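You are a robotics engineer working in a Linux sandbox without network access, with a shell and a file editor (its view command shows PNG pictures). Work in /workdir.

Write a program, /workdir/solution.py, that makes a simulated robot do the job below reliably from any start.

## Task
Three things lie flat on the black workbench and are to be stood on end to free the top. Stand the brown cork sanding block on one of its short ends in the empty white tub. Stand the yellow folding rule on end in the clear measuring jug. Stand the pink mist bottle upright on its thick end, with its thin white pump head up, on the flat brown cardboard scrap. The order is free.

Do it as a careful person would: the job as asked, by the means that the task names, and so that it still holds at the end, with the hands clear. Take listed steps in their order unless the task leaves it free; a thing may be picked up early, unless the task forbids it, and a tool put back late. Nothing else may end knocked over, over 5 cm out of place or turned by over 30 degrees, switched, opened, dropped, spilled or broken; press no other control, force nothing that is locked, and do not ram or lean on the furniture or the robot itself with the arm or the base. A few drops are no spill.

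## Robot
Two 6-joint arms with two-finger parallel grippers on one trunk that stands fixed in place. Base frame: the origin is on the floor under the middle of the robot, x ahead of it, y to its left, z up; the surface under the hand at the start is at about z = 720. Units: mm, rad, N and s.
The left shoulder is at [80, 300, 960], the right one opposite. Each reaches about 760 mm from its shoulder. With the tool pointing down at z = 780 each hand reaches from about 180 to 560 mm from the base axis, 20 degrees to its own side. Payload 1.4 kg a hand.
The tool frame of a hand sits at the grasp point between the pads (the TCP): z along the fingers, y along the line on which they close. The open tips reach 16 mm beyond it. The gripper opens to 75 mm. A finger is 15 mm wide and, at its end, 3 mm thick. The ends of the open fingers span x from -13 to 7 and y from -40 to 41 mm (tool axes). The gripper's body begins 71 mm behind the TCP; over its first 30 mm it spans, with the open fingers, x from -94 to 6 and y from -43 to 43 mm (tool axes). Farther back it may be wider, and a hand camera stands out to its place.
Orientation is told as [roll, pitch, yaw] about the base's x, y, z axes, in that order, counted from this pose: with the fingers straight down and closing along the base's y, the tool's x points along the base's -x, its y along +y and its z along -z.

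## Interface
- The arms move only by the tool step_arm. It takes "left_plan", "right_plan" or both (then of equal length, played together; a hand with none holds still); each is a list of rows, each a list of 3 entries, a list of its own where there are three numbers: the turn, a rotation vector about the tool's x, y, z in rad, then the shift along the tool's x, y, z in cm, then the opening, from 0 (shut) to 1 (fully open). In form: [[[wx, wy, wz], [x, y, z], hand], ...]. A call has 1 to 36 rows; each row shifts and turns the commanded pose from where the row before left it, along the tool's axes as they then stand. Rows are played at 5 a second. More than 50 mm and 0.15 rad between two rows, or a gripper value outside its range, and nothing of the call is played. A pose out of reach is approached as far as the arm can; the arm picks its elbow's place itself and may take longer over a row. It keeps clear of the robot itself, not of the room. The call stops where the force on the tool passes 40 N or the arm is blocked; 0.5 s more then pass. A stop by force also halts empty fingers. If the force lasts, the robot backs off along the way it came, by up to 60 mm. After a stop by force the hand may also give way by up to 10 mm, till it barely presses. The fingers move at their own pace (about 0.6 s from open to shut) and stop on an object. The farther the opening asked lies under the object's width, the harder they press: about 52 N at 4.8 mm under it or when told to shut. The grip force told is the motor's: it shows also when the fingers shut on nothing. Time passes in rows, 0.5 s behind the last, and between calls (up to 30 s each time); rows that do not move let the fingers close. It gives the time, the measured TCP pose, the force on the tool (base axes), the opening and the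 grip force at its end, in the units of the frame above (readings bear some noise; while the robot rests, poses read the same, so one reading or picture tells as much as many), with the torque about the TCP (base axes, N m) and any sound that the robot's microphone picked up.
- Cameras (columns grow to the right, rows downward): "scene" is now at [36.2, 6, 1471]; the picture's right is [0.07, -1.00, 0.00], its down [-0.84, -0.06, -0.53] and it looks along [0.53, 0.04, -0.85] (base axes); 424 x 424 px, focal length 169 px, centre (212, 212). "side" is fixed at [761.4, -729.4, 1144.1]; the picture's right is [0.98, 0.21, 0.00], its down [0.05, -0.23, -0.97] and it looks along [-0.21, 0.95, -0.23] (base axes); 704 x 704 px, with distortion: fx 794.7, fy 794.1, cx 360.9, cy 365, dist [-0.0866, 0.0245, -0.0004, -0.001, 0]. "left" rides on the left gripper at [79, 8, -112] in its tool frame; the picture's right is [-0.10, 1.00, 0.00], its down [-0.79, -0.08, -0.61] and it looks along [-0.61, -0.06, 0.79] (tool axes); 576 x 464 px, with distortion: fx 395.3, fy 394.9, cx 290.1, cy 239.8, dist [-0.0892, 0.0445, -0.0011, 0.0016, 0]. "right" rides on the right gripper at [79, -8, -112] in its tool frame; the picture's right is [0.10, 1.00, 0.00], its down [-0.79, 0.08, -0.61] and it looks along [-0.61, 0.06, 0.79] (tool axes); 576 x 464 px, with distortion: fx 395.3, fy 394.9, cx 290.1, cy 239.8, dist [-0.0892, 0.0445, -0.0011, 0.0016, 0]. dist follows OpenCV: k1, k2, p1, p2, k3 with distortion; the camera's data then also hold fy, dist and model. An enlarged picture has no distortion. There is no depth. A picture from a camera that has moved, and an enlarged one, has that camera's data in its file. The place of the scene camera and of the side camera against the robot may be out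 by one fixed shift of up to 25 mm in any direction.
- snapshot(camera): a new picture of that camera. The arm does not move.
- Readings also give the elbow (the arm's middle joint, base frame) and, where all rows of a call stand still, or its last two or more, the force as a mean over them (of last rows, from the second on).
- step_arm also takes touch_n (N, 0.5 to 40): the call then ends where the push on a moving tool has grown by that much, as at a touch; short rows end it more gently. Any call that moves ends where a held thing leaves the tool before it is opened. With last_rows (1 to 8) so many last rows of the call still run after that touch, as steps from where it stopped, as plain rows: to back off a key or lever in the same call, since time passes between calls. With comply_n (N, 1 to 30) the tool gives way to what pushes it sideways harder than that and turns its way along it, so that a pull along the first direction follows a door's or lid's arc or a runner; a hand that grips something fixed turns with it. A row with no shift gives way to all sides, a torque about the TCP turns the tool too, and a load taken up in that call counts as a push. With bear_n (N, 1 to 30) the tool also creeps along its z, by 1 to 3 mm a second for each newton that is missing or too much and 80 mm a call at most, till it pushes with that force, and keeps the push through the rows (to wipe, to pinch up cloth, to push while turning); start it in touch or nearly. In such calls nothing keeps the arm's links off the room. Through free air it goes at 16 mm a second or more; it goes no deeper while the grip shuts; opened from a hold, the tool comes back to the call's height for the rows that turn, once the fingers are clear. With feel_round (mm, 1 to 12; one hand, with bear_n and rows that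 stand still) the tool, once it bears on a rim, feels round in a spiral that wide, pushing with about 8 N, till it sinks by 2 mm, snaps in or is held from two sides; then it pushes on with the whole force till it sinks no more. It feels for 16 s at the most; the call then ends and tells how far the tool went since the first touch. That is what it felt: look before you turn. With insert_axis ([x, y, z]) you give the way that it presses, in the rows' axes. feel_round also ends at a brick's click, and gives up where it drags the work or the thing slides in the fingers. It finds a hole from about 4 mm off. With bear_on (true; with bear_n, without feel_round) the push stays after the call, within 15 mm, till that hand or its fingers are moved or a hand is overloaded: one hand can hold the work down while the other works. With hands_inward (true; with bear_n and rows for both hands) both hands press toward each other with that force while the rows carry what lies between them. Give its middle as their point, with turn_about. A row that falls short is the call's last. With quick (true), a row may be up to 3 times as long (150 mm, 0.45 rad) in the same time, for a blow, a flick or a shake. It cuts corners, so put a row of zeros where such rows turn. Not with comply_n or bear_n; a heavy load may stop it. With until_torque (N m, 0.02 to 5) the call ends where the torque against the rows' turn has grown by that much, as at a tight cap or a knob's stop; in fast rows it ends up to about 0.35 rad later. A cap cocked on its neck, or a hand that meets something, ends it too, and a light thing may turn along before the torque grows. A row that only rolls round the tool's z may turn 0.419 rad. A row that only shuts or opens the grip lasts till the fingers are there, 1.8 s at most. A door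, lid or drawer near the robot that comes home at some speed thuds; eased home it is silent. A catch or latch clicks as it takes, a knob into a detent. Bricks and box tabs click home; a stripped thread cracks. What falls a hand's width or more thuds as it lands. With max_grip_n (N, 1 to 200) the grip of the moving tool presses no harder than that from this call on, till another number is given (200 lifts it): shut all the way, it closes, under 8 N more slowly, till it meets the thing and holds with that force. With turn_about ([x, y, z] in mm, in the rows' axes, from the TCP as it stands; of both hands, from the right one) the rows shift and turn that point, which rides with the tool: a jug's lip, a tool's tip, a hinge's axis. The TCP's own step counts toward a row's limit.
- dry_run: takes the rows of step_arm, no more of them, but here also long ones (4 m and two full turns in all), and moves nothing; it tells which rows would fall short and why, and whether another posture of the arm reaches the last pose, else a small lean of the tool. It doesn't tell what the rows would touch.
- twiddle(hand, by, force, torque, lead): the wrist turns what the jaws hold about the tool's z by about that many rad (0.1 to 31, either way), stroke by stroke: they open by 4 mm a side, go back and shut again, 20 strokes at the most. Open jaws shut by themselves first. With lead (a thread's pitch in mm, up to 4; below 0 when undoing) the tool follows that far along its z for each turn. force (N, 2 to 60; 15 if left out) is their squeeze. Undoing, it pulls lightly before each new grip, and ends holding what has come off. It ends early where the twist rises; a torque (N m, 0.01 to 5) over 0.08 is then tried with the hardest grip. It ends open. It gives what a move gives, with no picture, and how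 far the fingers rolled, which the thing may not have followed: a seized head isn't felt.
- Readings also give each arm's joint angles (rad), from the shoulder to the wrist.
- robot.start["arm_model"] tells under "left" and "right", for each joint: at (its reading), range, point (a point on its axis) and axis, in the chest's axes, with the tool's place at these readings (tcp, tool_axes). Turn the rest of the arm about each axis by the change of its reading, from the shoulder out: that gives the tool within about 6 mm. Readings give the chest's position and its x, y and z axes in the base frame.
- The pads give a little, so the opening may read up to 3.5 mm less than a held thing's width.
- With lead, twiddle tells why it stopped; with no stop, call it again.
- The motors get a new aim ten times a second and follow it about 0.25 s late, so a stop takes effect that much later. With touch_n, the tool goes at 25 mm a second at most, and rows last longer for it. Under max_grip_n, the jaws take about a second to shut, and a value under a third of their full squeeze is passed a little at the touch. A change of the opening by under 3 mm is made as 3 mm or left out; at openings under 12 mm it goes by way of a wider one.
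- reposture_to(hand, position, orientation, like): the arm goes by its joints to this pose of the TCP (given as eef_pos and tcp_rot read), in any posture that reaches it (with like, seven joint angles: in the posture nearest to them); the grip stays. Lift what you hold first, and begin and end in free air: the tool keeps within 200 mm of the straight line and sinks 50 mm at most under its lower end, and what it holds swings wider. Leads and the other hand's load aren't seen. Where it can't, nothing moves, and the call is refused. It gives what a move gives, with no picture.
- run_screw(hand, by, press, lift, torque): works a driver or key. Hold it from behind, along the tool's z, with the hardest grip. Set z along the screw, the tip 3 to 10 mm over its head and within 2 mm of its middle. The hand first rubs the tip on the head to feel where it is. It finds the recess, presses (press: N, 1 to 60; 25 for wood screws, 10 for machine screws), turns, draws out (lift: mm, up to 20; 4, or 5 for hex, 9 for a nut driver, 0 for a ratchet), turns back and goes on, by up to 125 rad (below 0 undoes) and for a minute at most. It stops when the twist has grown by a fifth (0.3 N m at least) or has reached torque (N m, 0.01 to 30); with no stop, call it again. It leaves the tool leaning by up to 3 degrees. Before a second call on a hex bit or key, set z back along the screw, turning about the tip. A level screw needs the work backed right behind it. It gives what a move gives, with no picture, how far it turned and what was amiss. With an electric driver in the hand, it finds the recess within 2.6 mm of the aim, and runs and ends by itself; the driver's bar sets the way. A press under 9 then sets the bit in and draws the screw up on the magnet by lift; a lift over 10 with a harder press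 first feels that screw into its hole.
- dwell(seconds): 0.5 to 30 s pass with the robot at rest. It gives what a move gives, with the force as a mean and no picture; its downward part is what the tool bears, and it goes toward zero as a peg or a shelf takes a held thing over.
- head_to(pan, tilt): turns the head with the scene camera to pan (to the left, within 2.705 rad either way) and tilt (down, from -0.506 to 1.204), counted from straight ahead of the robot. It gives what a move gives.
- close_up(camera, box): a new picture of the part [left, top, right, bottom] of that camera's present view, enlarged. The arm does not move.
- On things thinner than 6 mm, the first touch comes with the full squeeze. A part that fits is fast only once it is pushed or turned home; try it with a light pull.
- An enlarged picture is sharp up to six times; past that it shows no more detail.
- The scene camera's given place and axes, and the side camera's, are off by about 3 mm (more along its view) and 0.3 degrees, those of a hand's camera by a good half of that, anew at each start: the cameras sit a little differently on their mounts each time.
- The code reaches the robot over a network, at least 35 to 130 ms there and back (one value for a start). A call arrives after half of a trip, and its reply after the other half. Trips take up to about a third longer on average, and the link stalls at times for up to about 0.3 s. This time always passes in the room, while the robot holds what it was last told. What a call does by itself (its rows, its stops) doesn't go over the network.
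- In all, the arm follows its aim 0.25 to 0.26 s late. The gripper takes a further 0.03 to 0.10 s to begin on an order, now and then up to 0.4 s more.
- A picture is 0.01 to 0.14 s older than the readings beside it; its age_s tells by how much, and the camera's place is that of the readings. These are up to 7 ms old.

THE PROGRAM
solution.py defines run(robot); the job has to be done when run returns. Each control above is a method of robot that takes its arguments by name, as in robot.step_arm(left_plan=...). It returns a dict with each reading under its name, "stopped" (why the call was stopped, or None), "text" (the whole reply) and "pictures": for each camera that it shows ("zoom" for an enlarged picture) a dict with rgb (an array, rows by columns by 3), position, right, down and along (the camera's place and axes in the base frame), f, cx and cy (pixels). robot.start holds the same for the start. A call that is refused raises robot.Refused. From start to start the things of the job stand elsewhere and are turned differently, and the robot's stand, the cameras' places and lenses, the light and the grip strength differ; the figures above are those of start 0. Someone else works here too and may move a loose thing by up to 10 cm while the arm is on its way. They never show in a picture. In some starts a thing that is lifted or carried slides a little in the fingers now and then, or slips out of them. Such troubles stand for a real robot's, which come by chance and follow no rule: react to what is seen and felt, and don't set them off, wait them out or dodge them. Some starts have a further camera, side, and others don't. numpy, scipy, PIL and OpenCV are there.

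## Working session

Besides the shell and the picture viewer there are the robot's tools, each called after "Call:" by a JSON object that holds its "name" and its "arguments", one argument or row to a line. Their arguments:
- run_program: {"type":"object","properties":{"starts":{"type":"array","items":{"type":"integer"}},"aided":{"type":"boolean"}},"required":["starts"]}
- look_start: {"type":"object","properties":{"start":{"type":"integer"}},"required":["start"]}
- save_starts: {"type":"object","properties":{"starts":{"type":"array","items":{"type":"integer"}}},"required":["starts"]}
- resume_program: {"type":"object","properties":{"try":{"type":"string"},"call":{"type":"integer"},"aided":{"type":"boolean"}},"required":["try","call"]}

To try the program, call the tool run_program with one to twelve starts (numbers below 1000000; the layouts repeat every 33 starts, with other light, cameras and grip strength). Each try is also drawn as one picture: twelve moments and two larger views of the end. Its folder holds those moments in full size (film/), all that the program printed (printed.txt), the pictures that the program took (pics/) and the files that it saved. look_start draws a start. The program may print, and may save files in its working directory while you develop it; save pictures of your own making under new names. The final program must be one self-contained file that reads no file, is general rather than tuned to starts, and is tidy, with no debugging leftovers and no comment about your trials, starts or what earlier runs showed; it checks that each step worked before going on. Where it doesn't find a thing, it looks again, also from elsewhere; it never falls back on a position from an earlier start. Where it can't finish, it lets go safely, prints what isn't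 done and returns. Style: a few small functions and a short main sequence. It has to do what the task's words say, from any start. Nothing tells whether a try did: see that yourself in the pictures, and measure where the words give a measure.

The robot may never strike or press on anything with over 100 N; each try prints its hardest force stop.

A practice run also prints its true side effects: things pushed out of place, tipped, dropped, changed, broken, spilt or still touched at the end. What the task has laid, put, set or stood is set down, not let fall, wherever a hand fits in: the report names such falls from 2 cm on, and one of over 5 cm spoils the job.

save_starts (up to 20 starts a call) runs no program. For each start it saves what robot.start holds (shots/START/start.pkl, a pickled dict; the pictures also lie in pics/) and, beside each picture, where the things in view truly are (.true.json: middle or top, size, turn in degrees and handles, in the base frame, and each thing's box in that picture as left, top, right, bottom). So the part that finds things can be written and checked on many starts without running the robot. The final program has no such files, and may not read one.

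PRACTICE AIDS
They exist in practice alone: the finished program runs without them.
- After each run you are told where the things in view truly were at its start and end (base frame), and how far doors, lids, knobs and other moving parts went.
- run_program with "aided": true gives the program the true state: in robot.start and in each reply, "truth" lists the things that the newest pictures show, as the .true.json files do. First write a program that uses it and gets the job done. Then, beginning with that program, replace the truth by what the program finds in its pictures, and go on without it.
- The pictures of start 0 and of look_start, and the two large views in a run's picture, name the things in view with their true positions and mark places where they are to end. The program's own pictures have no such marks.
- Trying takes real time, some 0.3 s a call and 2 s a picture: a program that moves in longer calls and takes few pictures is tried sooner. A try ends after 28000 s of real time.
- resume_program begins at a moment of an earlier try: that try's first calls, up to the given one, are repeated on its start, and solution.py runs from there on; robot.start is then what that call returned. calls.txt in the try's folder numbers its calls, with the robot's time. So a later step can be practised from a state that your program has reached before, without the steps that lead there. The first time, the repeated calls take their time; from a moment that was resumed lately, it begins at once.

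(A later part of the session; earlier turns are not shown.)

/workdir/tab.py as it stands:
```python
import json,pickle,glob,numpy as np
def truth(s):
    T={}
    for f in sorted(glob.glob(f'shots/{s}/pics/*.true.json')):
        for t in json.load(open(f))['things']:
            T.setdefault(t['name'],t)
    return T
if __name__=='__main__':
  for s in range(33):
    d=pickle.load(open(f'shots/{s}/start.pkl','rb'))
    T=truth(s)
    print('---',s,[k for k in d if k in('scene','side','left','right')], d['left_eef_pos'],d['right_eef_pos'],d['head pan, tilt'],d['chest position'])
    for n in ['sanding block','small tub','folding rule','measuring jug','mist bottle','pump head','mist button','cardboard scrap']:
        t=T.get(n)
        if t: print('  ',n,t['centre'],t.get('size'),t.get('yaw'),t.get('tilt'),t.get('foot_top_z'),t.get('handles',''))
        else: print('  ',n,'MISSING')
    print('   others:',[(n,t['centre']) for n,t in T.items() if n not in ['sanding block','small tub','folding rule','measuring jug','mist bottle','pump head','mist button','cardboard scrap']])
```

View /workdir/layouts.png

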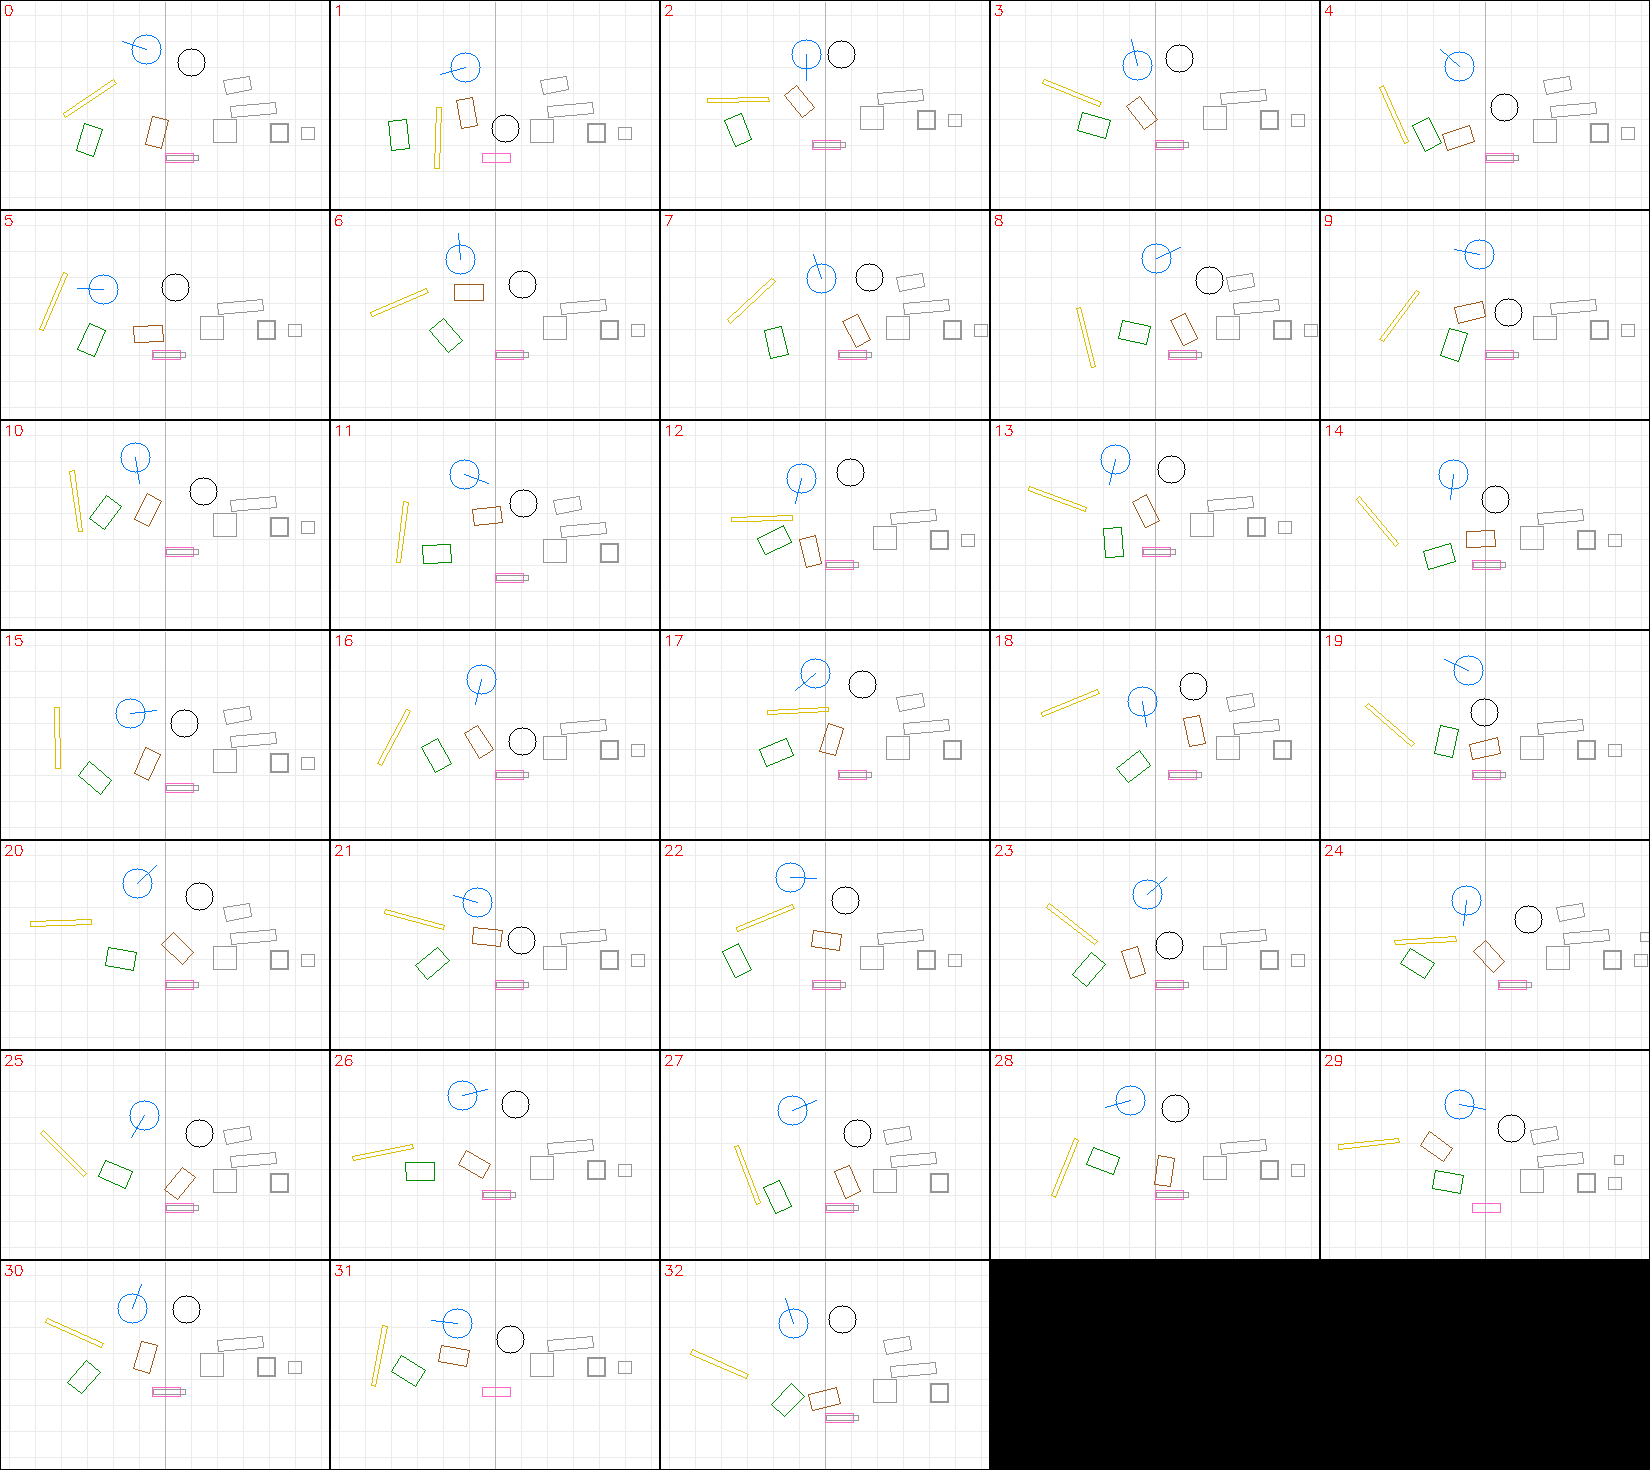

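View /workdir/m.png

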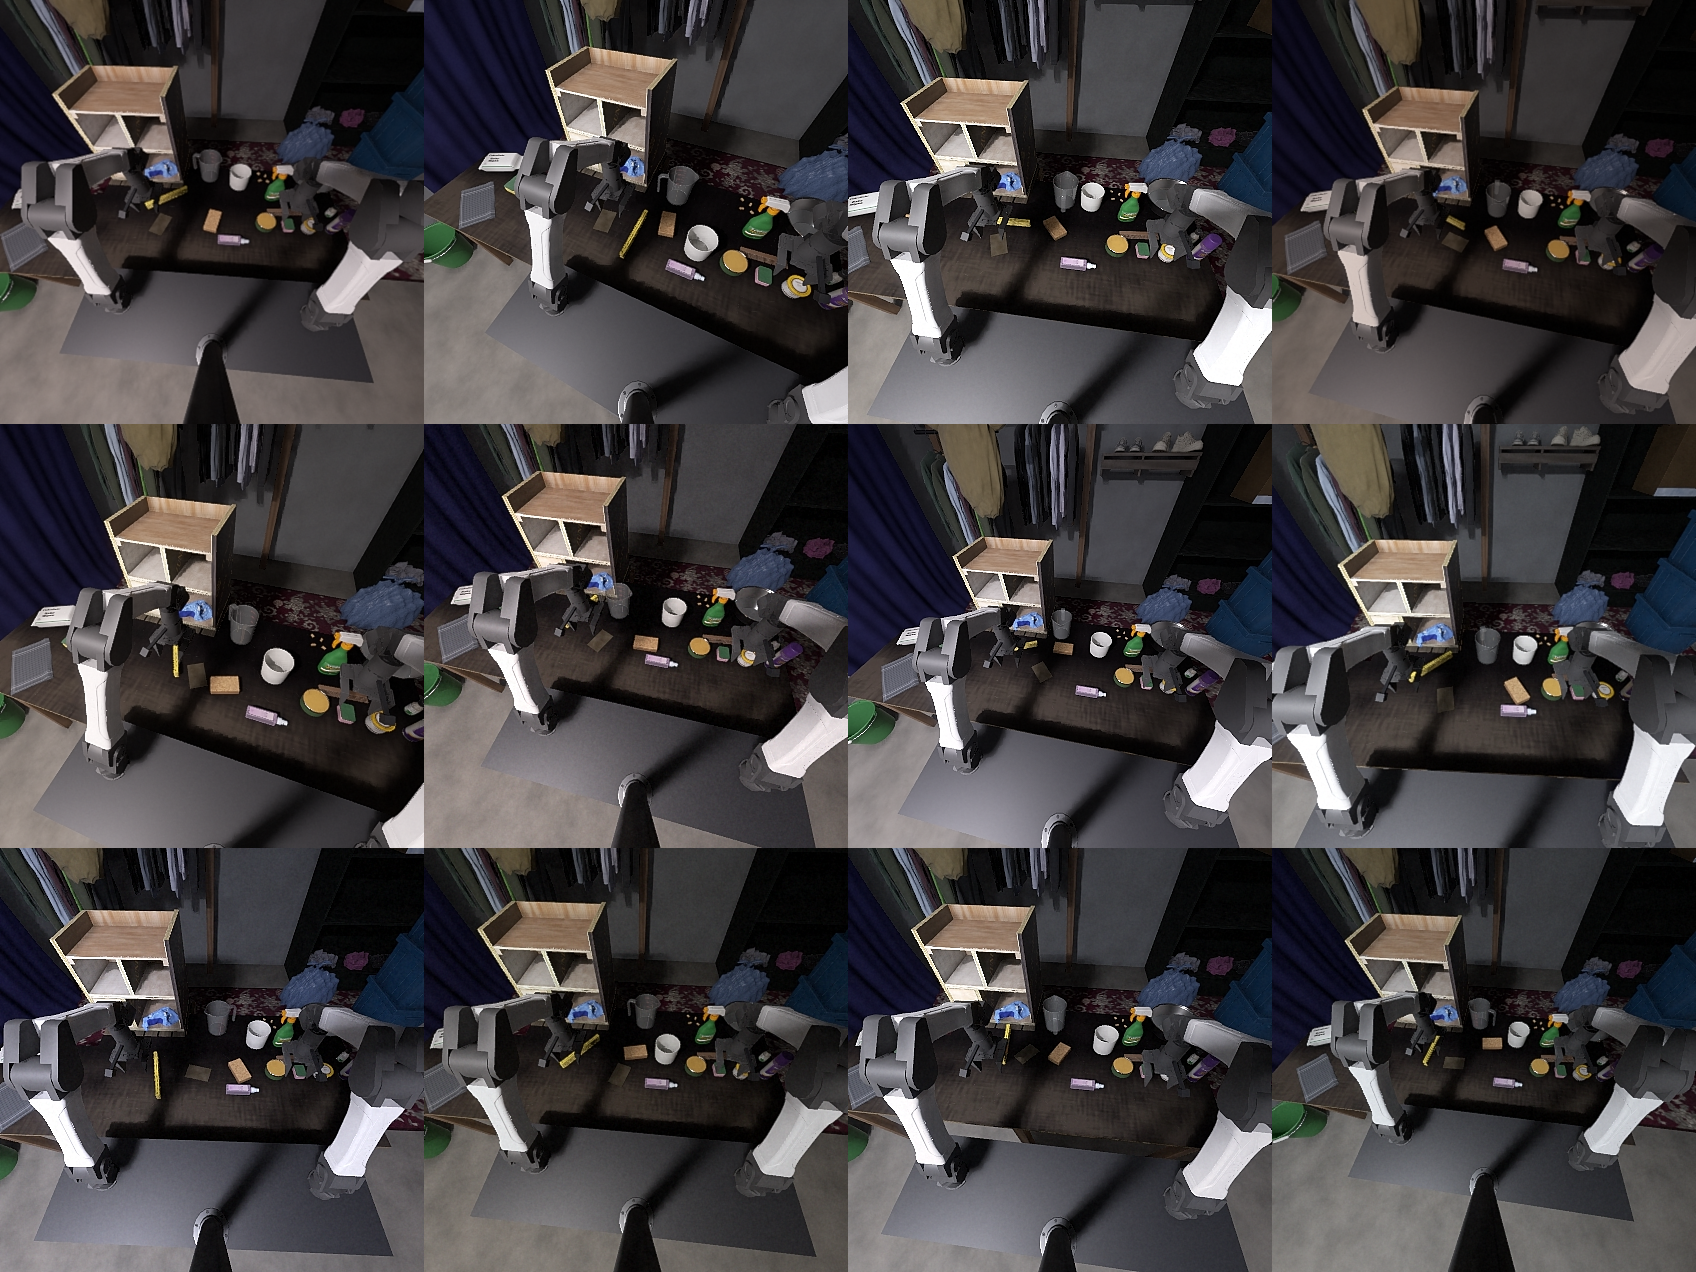

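```bash
cd /workdir; cat > solution.py <<'E'
import numpy as np, pickle
def run(robot):
    print(robot.start.keys())
    print(dir(robot))
    out=[]
    def keep(tag,r):
        out.append((tag,r)); print(tag, r['text'][:1500].replace('\n',' | ')); print([k for k in r], list(r.get('pictures',{})))
    keep('z1',robot.close_up(camera='side',box=[160,170,380,390]))
    keep('z2',robot.close_up(camera='scene',box=[140,140,260,260]))
    keep('z3',robot.close_up(camera='scene',box=[185,135,256,206]))
    keep('z4',robot.close_up(camera='scene',box=[195,195,266,266]))
    keep('m1',robot.step_arm(left_plan=[[[0,0,0],[0,0,-2],1]]*3))
    keep('m2',robot.step_arm(left_plan=[[[0,0,0],[0,0,0],1]]*3))
    keep('m3',robot.step_arm(left_plan=[[[0,0,0.39],[0,0,0],0.5]]*4))
    keep('z5',robot.close_up(camera='side',box=[160,120,380,340]))
    keep('dr',robot.dry_run(left_plan=[[[0,0,0],[0,90,0],0.5]]))
    keep('dw',robot.dwell(seconds=0.5))
    keep('hd',robot.head_to(pan=0.0,tilt=0.9))
    keep('sn',robot.snapshot(camera='left'))
    pickle.dump(out,open('out.pkl','wb'))
E
```

```text
(no output)
```

Call:
{"name": "run_program", "arguments": {
  "starts": [0],
  "aided": true
}}

```text
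start 0: the program ran to its end; ended at 6 s after 12 calls; force stops 0; side effects: none; picture: runs/003_start0/film.png
truly, at the start (base frame, mm): sanding block middle [449.0, 31.0, 735.0], turned 167.0 degrees; small tub middle [717.0, -102.0, 770.0], turned -69.0 degrees; folding rule middle [578.0, 289.0, 737.0], turned -56.0 degrees; measuring jug middle [771.0, 84.0, 792.0], turned 72.0 degrees; mist bottle middle [350.0, -54.0, 737.0], turned 0.0 degrees; cardboard scrap middle [419.0, 292.0, 722.0], turned -18.0 degrees; waxing sponge middle [450.0, -340.0, 735.0]; tin of wax middle [455.0, -230.0, 740.0], turned -90.0 degrees; lid middle [445.0, -440.0, 768.0], turned -90.0 degrees; body butter jar middle [445.0, -440.0, 745.0], turned -90.0 degrees; comb middle [535.0, -340.0, 722.0], turned -85.0 degrees; mist button middle [350.0, -136.0, 737.0], slid to -0.0 (shut 0.0, open 5.0); pump head middle [350.0, -68.0, 737.0], turned 0.0 degrees; spray cleaner middle [630.0, -280.0, 832.0], turned -80.0 degrees; lid middle [445.0, -550.0, 864.0], turned -90.0 degrees; hair spray can middle [445.0, -550.0, 797.0], turned -90.0 degrees
truly, at the end (base frame, mm): sanding block middle [449.0, 31.0, 735.0], turned 167.0 degrees; small tub middle [717.0, -102.0, 770.0], turned -69.0 degrees; folding rule middle [578.0, 289.0, 737.0], turned -56.0 degrees; measuring jug middle [771.0, 84.0, 792.0], turned 72.0 degrees; mist bottle middle [350.0, -54.0, 737.0], turned 0.0 degrees; cardboard scrap middle [419.0, 292.0, 722.0], turned -18.0 degrees; waxing sponge middle [450.0, -340.0, 735.0]; tin of wax middle [455.0, -230.0, 740.0], turned -90.0 degrees; lid middle [445.0, -440.0, 768.0], turned -90.0 degrees; body butter jar middle [445.0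, -440.0, 745.0], turned -90.0 degrees; comb middle [535.0, -340.0, 722.0], turned -85.0 degrees; mist button middle [350.0, -136.0, 737.0], slid to -0.0 (shut 0.0, open 5.0); pump head middle [350.0, -68.0, 737.0], turned 0.0 degrees; spray cleaner middle [630.0, -280.0, 832.0], turned -80.0 degrees; lid middle [445.0, -550.0, 864.0], turned -90.0 degrees; hair spray can middle [445.0, -550.0, 797.0], turned -90.0 degrees
truly, parts that move: mist button slides from 0 (shut) to 5 (open) mm: -0 at the start, -0 to -0 on the way, -0 at the end
last pose from here)
['stopped', 'text', 'left hand would fall short', 'truth', 'pictures'] []
dw time: 5.3 | left_eef_pos: [394.6, 298.4, 950.4] | left_tcp_rot: [-0.019, -0.004, -1.562] | left_force: [1.3, 0.4, -0.6] | left_mean force: [0.85, 0.25, -0.3] | left_moment: [-0.02, 0.0, -0.01] | left_width: 38.1 | left_grip_force: 0.1 | left_joint angles: [0.133, 0.274, 0.0, 1.628, 1.257, 1.564, -1.431] | left_elbow: [150.7, 288.2, 1213.9] | right_eef_pos: [394.2, -299.7, 884.5] | right_tcp_rot: [-0.007, 0.012, 0.009] | right_force: [0.4, 0.5, 0.1] | right_mean force: [-0.11, -0.09, 0.13] | right_moment: [0.02, -0.02, -0.02] | right_width: 75.0 | right_grip_force: 0.0 | right_joint angles: [0.005, 0.468, 0.0, 1.628, 1.058, 1.578, -0.005] | right_elbow: [199.0, -298.9, 1196.0] | chest position: [0.0, -0.1, 960.1] | chest axes: [[1.0, 0.0, 0.0], [0.0, 1.0, 0.0], [0.0, 0.0, 1.0]] | head pan, tilt: [0.073, 1.009]
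['stopped', 'text', 'time', 'left_eef_pos', 'left_tcp_rot', 'left_force', 'left_mean force', 'left_moment', 'left_width', 'left_grip_force', 'left_joint angles', 'left_elbow', 'right_eef_pos', 'right_tcp_rot', 'right_force', 'right_mean force', 'right_moment', 'right_width', 'right_grip_force', 'right_joint angles', 'right_elbow', 'chest position', 'chest axes', 'head pan, tilt', 'truth', 'pictures'] []
hd time: 6.4 | left_eef_pos: [395.3, 298.2, 950.1] | left_tcp_rot: [-0.015, -0.005, -1.564] | left_force: [3.1, 0.1, 1.5] | left_moment: [0.0, 0.03, 0.04] | left_width: 38.1 | left_grip_force: 0.1 | left_joint angles: [0.133, 0.274, 0.0, 1.63, 1.253, 1.564, -1.431] | left_elbow: [150.7, 288.2, 1213.9] | right_eef_pos: [394.2, -299.7, 884.5] | right_tcp_rot: [-0.007, 0.012, 0.009] | right_force: [0.0, -1.0, 0.0] | right_moment: [0.0, 0.01, -0.01] | right_width: 75.0 | right_grip_force: 0.1 | right_joint angles: [0.005, 0.468, 0.0, 1.628, 1.058, 1.578, -0.005] | right_elbow: [199.0, -298.9, 1196.0] | chest position: [0.0, -0.1, 960.1] | chest axes: [[1.0, 0.0, 0.0], [0.0, 1.0, 0.0], [0.0, 0.0, 1.0]] | head pan, tilt: [0.0, 0.901]
['stopped', 'text', 'time', 'left_eef_pos', 'left_tcp_rot', 'left_force', 'left_moment', 'left_width', 'left_grip_force', 'left_joint angles', 'left_elbow', 'right_eef_pos', 'right_tcp_rot', 'right_force', 'right_moment', 'right_width', 'right_grip_force', 'right_joint angles', 'right_elbow', 'chest position', 'chest axes', 'head pan, tilt', 'truth', 'pictures'] []
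sn taken
['stopped', 'text', 'taken', 'truth', 'pictures'] ['left']
```

```bash
cd /workdir; ls -R runs/003_start0 | head -50; cat runs/003_start0/calls.txt; cut -c1-420 runs/003_start0/printed.txt | grep -v "^\['stopped" | head -20; python3 - <<'E'
import pickle,cv2,numpy as np
o=dict(pickle.load(open('/workdir/runs/003_start0/out.pkl','rb')))
for k,r in o.items():
    print(k,{c:(p['rgb'].shape,round(p['f'],1),p['cx'],p['cy'],p['position'],p['along']) for c,p in r['pictures'].items()})
ims=[list(o[k]['pictures'].values())[0]['rgb'] for k in('z1','z5','z3','z4')]
ims=[cv2.resize(i,(660,660)) for i in ims]
ims=[(255*(i/255.)**0.6).astype(np.uint8) for i in ims]
cv2.imwrite('/workdir/m.png',np.vstack([np.hstack(ims[:2]),np.hstack(ims[2:])])[:,:,::-1])
E
```

```text
runs/003_start0:
calls.txt
film
film.png
out.pkl
pics
printed.txt
solution.py

runs/003_start0/film:
00_0s.png
01_0s.png
02_0s.png
03_5s.png
04_5s.png
05_5s.png
06_5s.png
07_5s.png
08_5s.png
09_6s.png
10_6s.png
11_6s.png

runs/003_start0/pics:
000_left.json
000_left.png
000_right.json
000_right.png
000_scene.json
000_scene.png
000_side.json
000_side.png
001_zoom.json
001_zoom.png
002_zoom.json
002_zoom.png
003_zoom.json
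003_zoom.png
004_zoom.json
004_zoom.png
008_zoom.json
008_zoom.png
013_left.json
013_left.png
1 0.1 s close_up
2 0.2 s close_up
3 0.3 s close_up
4 0.3 s close_up
5 1.5 s step_arm
6 2.7 s step_arm
7 4.0 s step_arm
8 4.1 s close_up
9 4.2 s dry_run
10 5.3 s dwell
11 6.4 s head_to
12 6.5 s snapshot
dict_keys(['stopped', 'text', 'time', 'left_eef_pos', 'left_tcp_rot', 'left_force', 'left_moment', 'left_width', 'left_grip_force', 'left_joint angles', 'left_elbow', 'right_eef_pos', 'right_tcp_rot', 'right_force', 'right_moment', 'right_width', 'right_grip_force', 'right_joint angles', 'right_elbow', 'chest position', 'chest axes', 'head pan, tilt', 'truth', 'pictures', 'arm_model'])
['Refused', '__class__', '__delattr__', '__dict__', '__dir__', '__doc__', '__eq__', '__firstlineno__', '__format__', '__ge__', '__getattr__', '__getattribute__', '__getstate__', '__gt__', '__hash__', '__init__', '__init_subclass__', '__le__', '__lt__', '__module__', '__ne__', '__new__', '__reduce__', '__reduce_ex__', '__repr__', '__setattr__', '__sizeof__', '__static_attributes__', '__str__', '__subclasshook__', '__w
z1 3.17 times; it has an f, cx and cy of its own
z2 3.53 times; it has an f, cx and cy of its own
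z3 5.97 times; it has an f, cx and cy of its own
z4 5.97 times; it has an f, cx and cy of its own
m1 time: 1.5 | left_eef_pos: [392.3, 298.1, 946.4] | left_tcp_rot: [-0.007, 0.03, -0.01] | left_force: [-1.7, 0.4, -2.6] | left_moment: [0.02, -0.08, -0.02] | left_width: 75.0 | left_grip_force: 0.1 | left_joint angles: [0.003, 0.436, 0.0, 1.431, 1.304, 1.564, -0.007] | left_elbow: [190.9, 299.0, 1198.8] | right_eef_pos: [394.2, -299.7, 884.5] | right_tcp_rot: [-0.007, 0.012, 0.009] | right_force: [-0.3, 0.5, 0.5] | 
m2 time: 2.7 | left_eef_pos: [392.5, 297.8, 946.5] | left_tcp_rot: [-0.007, 0.028, -0.01] | left_force: [-0.5, 0.1, -1.5] | left_mean force: [-0.12, -0.46, -1.77] | left_moment: [-0.06, -0.03, 0.01] | left_width: 75.0 | left_grip_force: 0.0 | left_joint angles: [0.005, 0.435, 0.0, 1.431, 1.304, 1.564, -0.005] | left_elbow: [190.9, 299.0, 1198.8] | right_eef_pos: [394.2, -299.7, 884.5] | right_tcp_rot: [-0.007, 0.012,
m3 time: 4.0 | left_eef_pos: [395.1, 298.6, 950.4] | left_tcp_rot: [-0.017, -0.004, -1.564] | left_force: [-2.6, 0.5, -0.9] | left_moment: [-0.04, -0.01, 0.06] | left_width: 38.1 | left_grip_force: 0.1 | left_joint angles: [0.133, 0.274, 0.0, 1.628, 1.255, 1.564, -1.431] | left_elbow: [150.7, 288.2, 1213.9] | right_eef_pos: [394.2, -299.7, 884.5] | right_tcp_rot: [-0.007, 0.012, 0.009] | right_force: [-0.5, 0.1, 0.6]
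z5 3.15 times; it has an f, cx and cy of its own
dr left hand would fall short: row 1 (row 1: joint 4 at its end (1 is at the shoulder); short by 780.0 mm and 0.0 rad; no clear posture reaches the last pose from here)
dw time: 5.3 | left_eef_pos: [394.6, 298.4, 950.4] | left_tcp_rot: [-0.019, -0.004, -1.562] | left_force: [1.3, 0.4, -0.6] | left_mean force: [0.85, 0.25, -0.3] | left_moment: [-0.02, 0.0, -0.01] | left_width: 38.1 | left_grip_force: 0.1 | left_joint angles: [0.133, 0.274, 0.0, 1.628, 1.257, 1.564, -1.431] | left_elbow: [150.7, 288.2, 1213.9] | right_eef_pos: [394.2, -299.7, 884.5] | right_tcp_rot: [-0.007, 0.012, 0.
hd time: 6.4 | left_eef_pos: [395.3, 298.2, 950.1] | left_tcp_rot: [-0.015, -0.005, -1.564] | left_force: [3.1, 0.1, 1.5] | left_moment: [0.0, 0.03, 0.04] | left_width: 38.1 | left_grip_force: 0.1 | left_joint angles: [0.133, 0.274, 0.0, 1.63, 1.253, 1.564, -1.431] | left_elbow: [150.7, 288.2, 1213.9] | right_eef_pos: [394.2, -299.7, 884.5] | right_tcp_rot: [-0.007, 0.012, 0.009] | right_force: [0.0, -1.0, 0.0] | rig
sn taken
z1 {'zoom': ((704, 704, 3), 2517.5, 642.7, 624.1, array([ 761.4, -729.4, 1144.1]), array([-0.2052,  0.9503, -0.2341]))}
z2 {'zoom': ((424, 424, 3), 597.0, 254.4, 254.4, array([  36.2,    6. , 1471. ]), array([ 0.5315,  0.0388, -0.8462]))}
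z3 {'zoom': ((424, 424, 3), 1009.1, 161.2, 459.8, array([  36.2,    6. , 1471. ]), array([ 0.5315,  0.0388, -0.8462]))}
z4 {'zoom': ((424, 424, 3), 1009.1, 101.5, 101.5, array([  36.2,    6. , 1471. ]), array([ 0.5315,  0.0388, -0.8462]))}
m1 {}
m2 {}
m3 {}
z5 {'zoom': ((704, 704, 3), 2505.9, 642.0, 782.7, array([ 761.4, -729.4, 1144.1]), array([-0.2052,  0.9503, -0.2341]))}
dr {}
dw {}
hd {}
sn {'left': ((464, 576, 3), 395.3, 290.1, 239.8, array([ 404.3,  377.1, 1062.2]), array([-0.0671, -0.6136, -0.7867]))}
```

View /workdir/m.png

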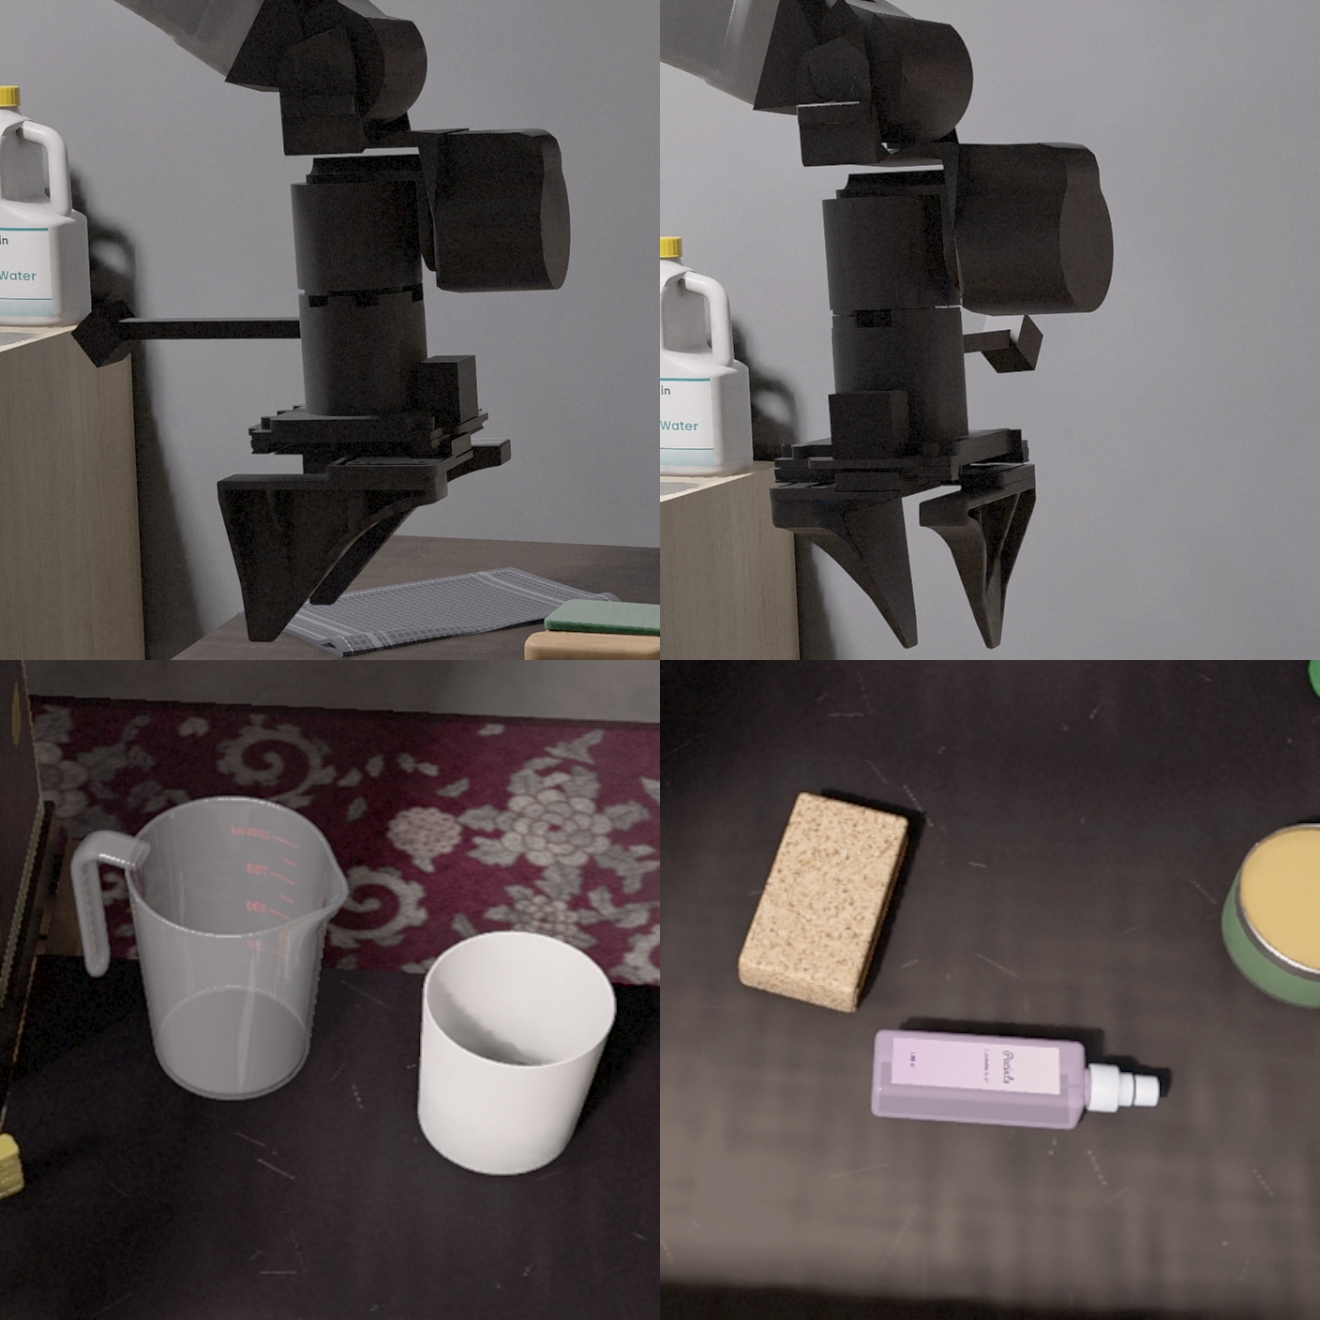

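```bash
cd /workdir; cat > kin.py <<'E'
import numpy as np
L1,L2,L3=264.0,252.2,74.0
OFF=np.array([44.0,0,166.3])
DOWN=np.array([0,0,-1.0])
def ik(side,p,R):
    """returns (yaw, shoulder, bend, wpitch, wyaw, roll, slack) in geometric angles, p (...,3), R (...,3,3) columns tool axes"""
    W=p-R@OFF
    d=W-np.array([60,300*side,960.0])
    az=np.arctan2(d[...,1],d[...,0]); r=np.hypot(d[...,0],d[...,1])-20
    e=np.stack([np.cos(az),np.sin(az),0*az],-1); n=np.stack([-np.sin(az),np.cos(az),0*az],-1)
    z=R[...,2]; x=R[...,0]
    wy=np.arcsin(np.clip((z*n).sum(-1),-1,1))
    ph=np.arctan2(-z[...,2],(z*e).sum(-1))
    x0=-np.sin(ph)[...,None]*e+np.cos(ph)[...,None]*DOWN
    y0=np.cross(z,x0)
    roll=np.arctan2((x*y0).sum(-1),(x*x0).sum(-1))
    u=r-L3*np.cos(ph); v=d[...,2]+L3*np.sin(ph)
    D=np.hypot(u,v)
    bend=np.arccos(np.clip((D*D-L1*L1-L2*L2)/(2*L1*L2),-1,1))
    up=np.arctan2(v,u)+np.arctan2(L2*np.sin(bend),L1+L2*np.cos(bend))
    wp=ph+up-bend
    return az,np.pi/2-up,bend,wp,wy,roll,L1+L2-D
def ok(side,p,R,sl=4,m=4):
    az,sh,b,wp,wy,ro,s=ik(side,p,R); D=np.degrees
    return (s>sl)&(D(wp)<101.8-m)&(D(wp)>-74+m)&(abs(D(wy))<80)&(abs(D(ro))<118-m)&(D(b)<155)
def frame(z,x): return np.stack([x,np.cross(z,x),z],-1)
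E
cat > reach.py <<'E'
from kin import *
from tab import truth
def rng(a,f):
    if not f.any(): return '   -   '
    return '%3d:%3d'%(a[f].min(),a[f].max())
A=np.arange(-60,91,5); al=np.radians(A)[:,None]
def pick(side,c,a,off,s):
    z=np.cos(al)*DOWN+np.sin(al)*a; x=s*(np.cos(al)*a-np.sin(al)*DOWN)
    return ok(side,np.array(c)-a*off,frame(z,x))
def place(side,p,s):
    f=np.zeros(len(A),bool)
    for psi in np.radians(np.arange(-180,180,5)):
        h=np.array([np.cos(psi),np.sin(psi),0])
        z=np.cos(al)*h+np.sin(al)*DOWN; x=s*(np.cos(al)*DOWN-np.sin(al)*h)
        f|=ok(side,np.array(p),frame(z,x))
    return f
import sys
for name,goal,off,zz in [('sanding block','small tub',42,832),('folding rule','measuring jug',80,925),('mist bottle','cardboard scrap',25,805)]:
  print(name,' pick(s=+): L near-grip, L far-grip, R near, R far | pick(s=-) same | place s+ L R | s- L R')
  for s in range(33):
    T=truth(s); t=T[name]; g=T[goal]
    y=np.radians(t['yaw']+(90 if name=='mist bottle' else 0)); a=np.array([np.cos(y),np.sin(y),0])
    gp=np.array(g['centre'][:2]+[zz])
    if goal=='measuring jug':
        yy=np.radians(g['yaw']); gp[:2]-=15*np.array([np.cos(yy),np.sin(yy)])
    o=[]
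    for sg in(1,-1):
      for side in(1,-1):
        if name=='mist bottle': ends=[a]
        else:
            k=np.sign(a[:2]@(np.array(t['centre'][:2])-[60,300*side])); ends=[k*a,-k*a]
        o+=[rng(A,pick(side,t['centre'],e,off,sg)) for e in ends]
      o.append('|')
    for sg in (1,-1):
        o+=[rng(A,place(side,gp,sg)) for side in(1,-1)]+['|']
    if name!='mist bottle' or s%3==0: print('%2d'%s,' '.join(o))
E
python3 reach.py
```

```text
sanding block  pick(s=+): L near-grip, L far-grip, R near, R far | pick(s=-) same | place s+ L R | s- L R
 0    -    -60:-10  20: 55 -60:-15 | -15: 70    -     -5: 85    -    |    -    -30: 35 |    -       -    |
 1    -    -60:-15    -    -60:-45 |  -5: 80    -     25: 90    -    |   0: 90   0: 90 |  10: 90  10: 90 |
 2  -5: 75 -60:-30    -    -60:-55 |  10: 80    -     30: 85    -    |    -    -25: 25 |    -       -    |
 3 -20: 80 -60:-20    -    -60:-35 |   0: 80 -60: -5  15: 80    -    |    -    -30: 30 |    -       -    |
 4    -    -60: 10  -5: 70 -60:-30 | -30: 80    -     10: 80    -    | -10: 55   0: 90 |  30: 30  10: 90 |
 5   0: 75 -60: -5    -    -60:-30 | -20: 80    -     10: 90    -    | -30: 35 -20: 45 |    -       -    |
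 6    -       -       -       -    |    -       -       -       -    | -25: 20 -15: 50 |    -       -    |
 7    -       -       -    -60:-10 |    -       -    -15: 65    -    |    -    -20: 45 |    -       -    |
 8    -       -       -    -60:-10 |    -       -    -10: 65    -    |    -    -10: 50 |    -       -    |
 9    -    -60:-35    -       -    |  15: 90    -       -       -    | -15: 50   0: 70 |    -     10: 85 |
10    -    -60:-40    -       -    |  20: 80    -       -       -    |    -    -15: 50 |    -       -    |
11  15: 50 -60:-50    -       -    |  30: 90    -       -       -    | -30: 30  -5: 55 |    -     30: 40 |
12    -    -60:  0    -    -60:-20 | -20: 80    -      0: 80    -    |    -    -25: 25 |    -       -    |
13    -    -60:-55    -    -60:-50 |  35: 90    -     30: 85    -    |    -    -15: 15 |    -       -    |
14  10: 60 -60:-20  10: 60 -60:-25 |   0: 90    -      5: 90    -    | -25: 40 -15: 50 |    -       -    |
15    -    -60: -5 -20: 80 -60:-20 | -15: 65    -      0: 80 -60:  0 | -20: 45  -5: 60 |    -     15: 60 |
16   0: 70 -60:-20    -    -60:-40 |   0: 80    -     15: 80    -    | -10: 55   0: 90 |    -     10: 90 |
17    -    -60:-35    -    -60:-30 |  15: 80    -     10: 85    -    |    -    -30: 30 |    -       -    |
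18    -       -       -    -60:-20 |    -       -      5: 70    -    |    -    -35: 35 |    -       -    |
19    -    -60:-25 -15: 75 -60:-25 |   5: 85    -      5: 80 -60: -5 | -20: 45 -20: 45 |    -       -    |
20    -       -       -    -60:-25 |    -       -      5: 75    -    |    -    -30: 35 |    -       -    |
21    -       -       -    -60:-60 |    -       -     40: 90    -    | -20: 45   0: 70 |    -     10: 80 |
22    -       -       -    -60:-45 |  80: 80    -     25: 90    -    |  -5:  0 -30: 35 |    -       -    |
23    -    -60: -5    -    -60:-35 | -15: 80    -     15: 80    -    |  -5: 55   0: 70 |  25: 45  10: 80 |
24    -       -       -    -60:-25 |    -       -      5: 75    -    | -15: 10  -5: 55 |    -     30: 40 |
25    -    -60:-20 -30: 80 -60: 15 |   0: 70    -    -40: 75 -60: 10 | -25: 25  -5: 60 |    -     20: 55 |
26 -50: 25 -60: 10    -    -60:-40 | -30: 45 -50: 30  20: 85    -    |    -    -25: 25 |    -       -    |
27  -5: 80 -60:-35    -    -60:  0 |  15: 80 -60:-15 -20: 65    -    | -30: 30  -5: 60 |    -     30: 40 |
28    -    -60:-25    -    -60:-15 |   5: 80    -     -5: 80    -    |    -    -30: 30 |    -       -    |
29 -15: 80 -60:-25    -       -    |   5: 80 -60: -5  50: 90    -    | -25: 25 -10: 50 |    -       -    |
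30    -    -60:-30    -       -    |  10: 75    -     55: 90    -    |    -    -20: 20 |    -       -    |
31    -       -       -       -    |    -       -     60: 90    -    | -30: 35 -15: 50 |    -       -    |
32    -    -60: -5 -15: 80 -60:  5 | -15: 80    -    -25: 80 -60:-10 |  -5:  5 -30: 30 |    -       -    |
folding rule  pick(s=+): L near-grip, L far-grip, R near, R far | pick(s=-) same | place s+ L R | s- L R
 0   0: 75 -60:-25    -       -    | -10: 80    -       -       -    | -30: 15    -    |    -       -    |
 1    -    -60:  5  50: 65    -    | -40: 55    -     55: 90    -    | -25: 40 -20:  5 |    -       -    |
 2 -55:  5 -60: -5    -       -    | -35: 30 -50: 15    -       -    | -35: 20    -    |    -       -    |
 3 -20: 70 -60:-35    -       -    |   0: 80 -45:-20    -       -    | -35: 30 -30: 15 |    -       -    |
 4    -    -60:-15    -       -    | -25: 65    -       -       -    | -25: 35 -25: 10 |    -       -    |
 5    -    -60:-40    -       -    |   0: 85    -       -       -    | -10: 55    -    |  10: 45    -    |
 6 -15: 35 -60:-40    -       -    |  10: 55 -60:-25    -       -    | -35: 20    -    |    -       -    |
 7    -    -60:-35    -       -    |   0: 85    -       -       -    | -35: 30 -40: 25 |    -       -    |
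 8    -    -60:  0    -       -    | -35: 60    -     50: 90    -    |    -    -15:  0 |    -       -    |
 9    -    -60:-20    -       -    | -20: 80    -       -       -    |    -       -    |    -       -    |
10    -    -60:-45    -       -    |   5: 75    -       -       -    |    -       -    |    -       -    |
11    -    -60:-15    -       -    | -20: 65    -       -       -    | -40: 25    -    |    -       -    |
12 -40: 15 -60:-20    -       -    | -20: 35 -55:  0    -       -    | -40: 25    -    |    -       -    |
13    -       -       -       -    |  45: 80    -       -       -    | -20:  5    -    |    -       -    |
14    -    -60:-30    -       -    | -10: 75    -       -       -    | -40: 25    -    |    -       -    |
15    -    -60:-25    -       -    | -15: 65    -       -       -    | -10: 50 -35: 20 |  20: 35    -    |
16    -    -60:-20    -       -    | -20: 80    -       -       -    | -25: 10    -    |    -       -    |
17    -       -       -       -    |    -       -       -       -    |    -       -    |    -       -    |
18    -       -       -       -    |    -       -       -       -    | -25: 35 -40: 25 |    -       -    |
19    -    -60:-35    -       -    |  -5: 85    -       -       -    |    -       -    |    -       -    |
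20    -       -       -       -    |    -       -       -       -    | -25: 10    -    |    -       -    |
21    -       -       -       -    |    -       -       -       -    | -35: 30 -25: 10 |    -       -    |
22  30: 80    -       -       -    |  40: 80    -       -       -    | -15:  0    -    |    -       -    |
23  30: 40 -60:-45    -       -    |  10: 90    -       -       -    | -30: 15 -20:  5 |    -       -    |
24 -45: 35 -60:-15    -       -    | -25: 50 -60:  5    -       -    | -40: 25 -20:  5 |    -       -    |
25    -    -60:-25    -       -    | -15: 80    -       -       -    | -30: 35 -25: 10 |    -       -    |
26 -50:  5 -60:-10    -       -    | -30: 25 -45: 10    -       -    | -30: 15    -    |    -       -    |
27    -    -60: -5    -       -    | -30: 65    -     55: 90    -    | -35: 30    -    |    -       -    |
28    -    -60:-10    -       -    | -25: 70    -       -       -    | -35: 20    -    |    -       -    |
29    -       -       -       -    |    -       -       -       -    | -40: 25    -    |    -       -    |
30    -       -       -       -    |  60: 80    -       -       -    | -35: 20    -    |    -       -    |
31    -    -60:-35    -       -    |   0: 75    -       -       -    | -30: 35    -    |    -       -    |
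32   0: 75 -60:-20    -       -    | -15: 80    -       -       -    | -25: 35    -    |    -       -    |
mist bottle  pick(s=+): L near-grip, L far-grip, R near, R far | pick(s=-) same | place s+ L R | s- L R
 0 -60:  5  25: 65 |    -    -40: 80 |   5: 90 -30: 35 |   5: 90    -    |
 3 -60: -5  10: 70 |    -    -30: 85 |   5: 90 -25: 40 |  10: 90    -    |
 6 -60: -5  10: 70 |    -    -30: 85 |   5: 90 -15: 50 |  10: 90    -    |
 9 -60: -5  10: 70 |    -    -30: 85 |   5: 90   0: 70 |  10: 90  15: 75 |
12 -60: -5  10: 70 |    -    -30: 85 |   5: 90 -20: 45 |  10: 90    -    |
15 -60:  5  25: 65 |    -    -40: 80 |   5: 90 -15: 45 |   5: 90    -    |
18 -60:-20  -5: 80 |    -    -40: 80 |   5: 90   0: 90 |  10: 90  10: 90 |
21 -60: -5  10: 70 |    -    -30: 85 |   5: 90 -25: 40 |  10: 90    -    |
24 -60:-20  -5: 80 |    -    -40: 80 |   5: 90 -30: 35 |  10: 90    -    |
27 -60:  5  25: 65 |    -    -40: 80 |   5: 90  -5: 65 |   5: 90  20: 65 |
30 -60: -5  30: 45 |    -    -10: 85 |   5: 90  -5:  5 |  10: 90    -    |
```

```bash
cd /workdir; cat > base.py <<'E'
import numpy as np, cv2, pickle
from scipy.spatial.transform import Rotation as Rot
L1,L2,L3=264.0,252.2,74.0
OFF=np.array([44.0,0,166.3])
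UP=np.array([0,0,1.0]); DOWN=-UP
SIDE={'left':1,'right':-1}
rad=np.radians
def ik(hand,p,R):
    W=p-R@OFF
    d=W-np.array([60,300*SIDE[hand],960.0])
    az=np.arctan2(d[...,1],d[...,0]); r=np.hypot(d[...,0],d[...,1])-20
    e=np.stack([np.cos(az),np.sin(az),0*az],-1); n=np.stack([-np.sin(az),np.cos(az),0*az],-1)
    z=R[...,2]; x=R[...,0]
    wy=np.arcsin(np.clip((z*n).sum(-1),-1,1))
    ph=np.arctan2(-z[...,2],(z*e).sum(-1))
    x0=-np.sin(ph)[...,None]*e+np.cos(ph)[...,None]*DOWN
    y0=np.cross(z,x0)
    roll=np.arctan2((x*y0).sum(-1),(x*x0).sum(-1))
    u=r-L3*np.cos(ph); v=d[...,2]+L3*np.sin(ph)
    D=np.hypot(u,v)
    bend=np.arccos(np.clip((D*D-L1*L1-L2*L2)/(2*L1*L2),-1,1))
    up=np.arctan2(v,u)+np.arctan2(L2*np.sin(bend),L1+L2*np.cos(bend))
    return np.stack([az,up,bend,ph+up-bend,wy,roll],-1),L1+L2-D
def fk(hand,q):
    az,up,bend,wp,wy,roll=np.moveaxis(np.asarray(q,float)[...,None],-2,0)
    e=np.cos(az)*[1,0,0]+np.sin(az)*[0,1,0]; n=np.cross(UP,e)
    ph=wp-up+bend
    way=lambda a:np.cos(a)*e+np.sin(a)*UP
    W=np.array([60,300*SIDE[hand],960.0])+20*e+L1*way(up)+L2*way(up-bend)+L3*way(-ph)
    z=np.cos(wy)*way(-ph)+np.sin(wy)*n; x0=way(-ph-np.pi/2)
    x=np.cos(roll)*x0+np.sin(roll)*np.cross(z,x0)
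    R=np.stack([x,np.cross(z,x),z],-1)
    return W+R@OFF,R
def frame(z,x): return np.stack([x,np.cross(z,x),z],-1)
def pose(r,hand):
    return np.array(r[hand+'_eef_pos'],float),Rot.from_euler('xyz',r[hand+'_tcp_rot']).as_matrix()@np.diag([-1.,1,-1])
def rows(P,R,op):
    return [[Rot.from_matrix(R[i].T@R[i+1]).as_rotvec().tolist(),(R[i].T@(P[i+1]-P[i])/10).tolist(),op] for i in range(len(P)-1)]
def jpath(hand,q0,q1,n=None,mm=35,an=0.13):
    P,R=fk(hand,np.linspace(q0,q1,21))
    if n is None:
        n=int(np.ceil(20*max(np.linalg.norm(np.diff(P,axis=0),axis=1).max()/mm,Rot.from_matrix(R[:-1].transpose(0,2,1)@R[1:]).magnitude().max()/an,0.05)))
    return fk(hand,np.linspace(q0,q1,n+1))
def project(pic,P):
    c=(np.asarray(P,float)-pic['position'])@np.array([pic['right'],pic['down'],pic['along']]).T
    x,y=c[...,0]/c[...,2],c[...,1]/c[...,2]
    if 'dist' in pic:
        k1,k2,p1,p2,k3=pic['dist']; r2=x*x+y*y; g=1+r2*(k1+r2*(k2+r2*k3))
        x,y=x*g+2*p1*x*y+p2*(r2+2*x*x),y*g+p1*(r2+2*y*y)+2*p2*x*y
    return np.stack([pic['f']*x+pic['cx'],pic.get('fy',pic['f'])*y+pic['cy']],-1)
def window(pic,P,least=71):
    uv=project(pic,P); lo,hi=uv.min(0),uv.max(0); h=max((hi-lo).max(),least)/2
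    c=np.clip((lo+hi)/2,h,np.array(pic['rgb'].shape[1::-1])-h)
    return [int(round(v)) for v in (*(c-h),*(c+h))]
E
cat > e1.py <<'E'
def run(robot):
    S={'r':robot.start}; out={'start':robot.start}
    def park():
        plans={}
        for h in SIDE:
            q0,_=ik(h,*pose(S['r'],h))
            q1=rad([0,95,110,60,0,0]); q2=rad([55*SIDE[h],100,115,55,0,0])
            a=jpath(h,q0,q1,8); b=jpath(h,q1,q2,12)
            plans[h+'_plan']=rows(*a,1)+rows(*b,1)
        S['r']=robot.step_arm(**plans)
        print(S['r']['stopped'],[(fk(h,rad([55*SIDE[h],100,115,55,0,0]))[0].round(1),pose(S['r'],h)[0]) for h in SIDE])
    park()
    sc=robot.start['pictures']['scene']
    z=[]
    for y0,y1 in((130,620),(-330,200)):
        b=window(sc,[[x,y,zz] for x,zz in((280,720),(880,880)) for y in(y0,y1)])
        r=robot.close_up(camera='scene',box=b); z.append(r); print(b,r['text'])
    T={t['name']:t for r in z for t in r['truth']}
    out['wide']=[r['pictures']['zoom'] for r in z]; out['truth']=T; out['near']={}
    for n in ['sanding block','small tub','folding rule','measuring jug','mist bottle','cardboard scrap']:
        if n in T:
            out['near'][n]=robot.close_up(camera='scene',box=window(sc,[T[n]['centre']]))['pictures']['zoom']
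    pickle.dump(out,open('out.pkl','wb'))
E
cat base.py e1.py > solution.py; python3 -c "
from base import *
print(fk('left',rad([0,95,110,60,0,0]))[0],fk('left',rad([55,100,115,55,0,0]))[0])
d=pickle.load(open('shots/0/start.pkl','rb'))
for h in SIDE:
  q,s=ik(h,*pose(d,h)); print(np.degrees(q),np.degrees(d[h+'_joint angles']),fk(h,q)[0])
"
```

```text
[320.29085749 300.         914.22122308] [208.32935554 511.83627346 913.85806054]
[-0.27091974 63.70599199 78.57899474 75.81665119 -0.39744053  0.30202357] [ 0.2864789  26.41335436  0.         92.3035008  62.10862499 89.61059916
 -0.2864789 ] [393.8 297.5 892.2]
[ 0.21782736 63.16714992 79.59443344 74.25876747 -0.29004894 -0.29781703] [ 0.17188734 26.81442481  0.         93.27752905 60.61893472 90.41274007
 -0.2864789 ] [ 394.2 -299.8  884.5]
```

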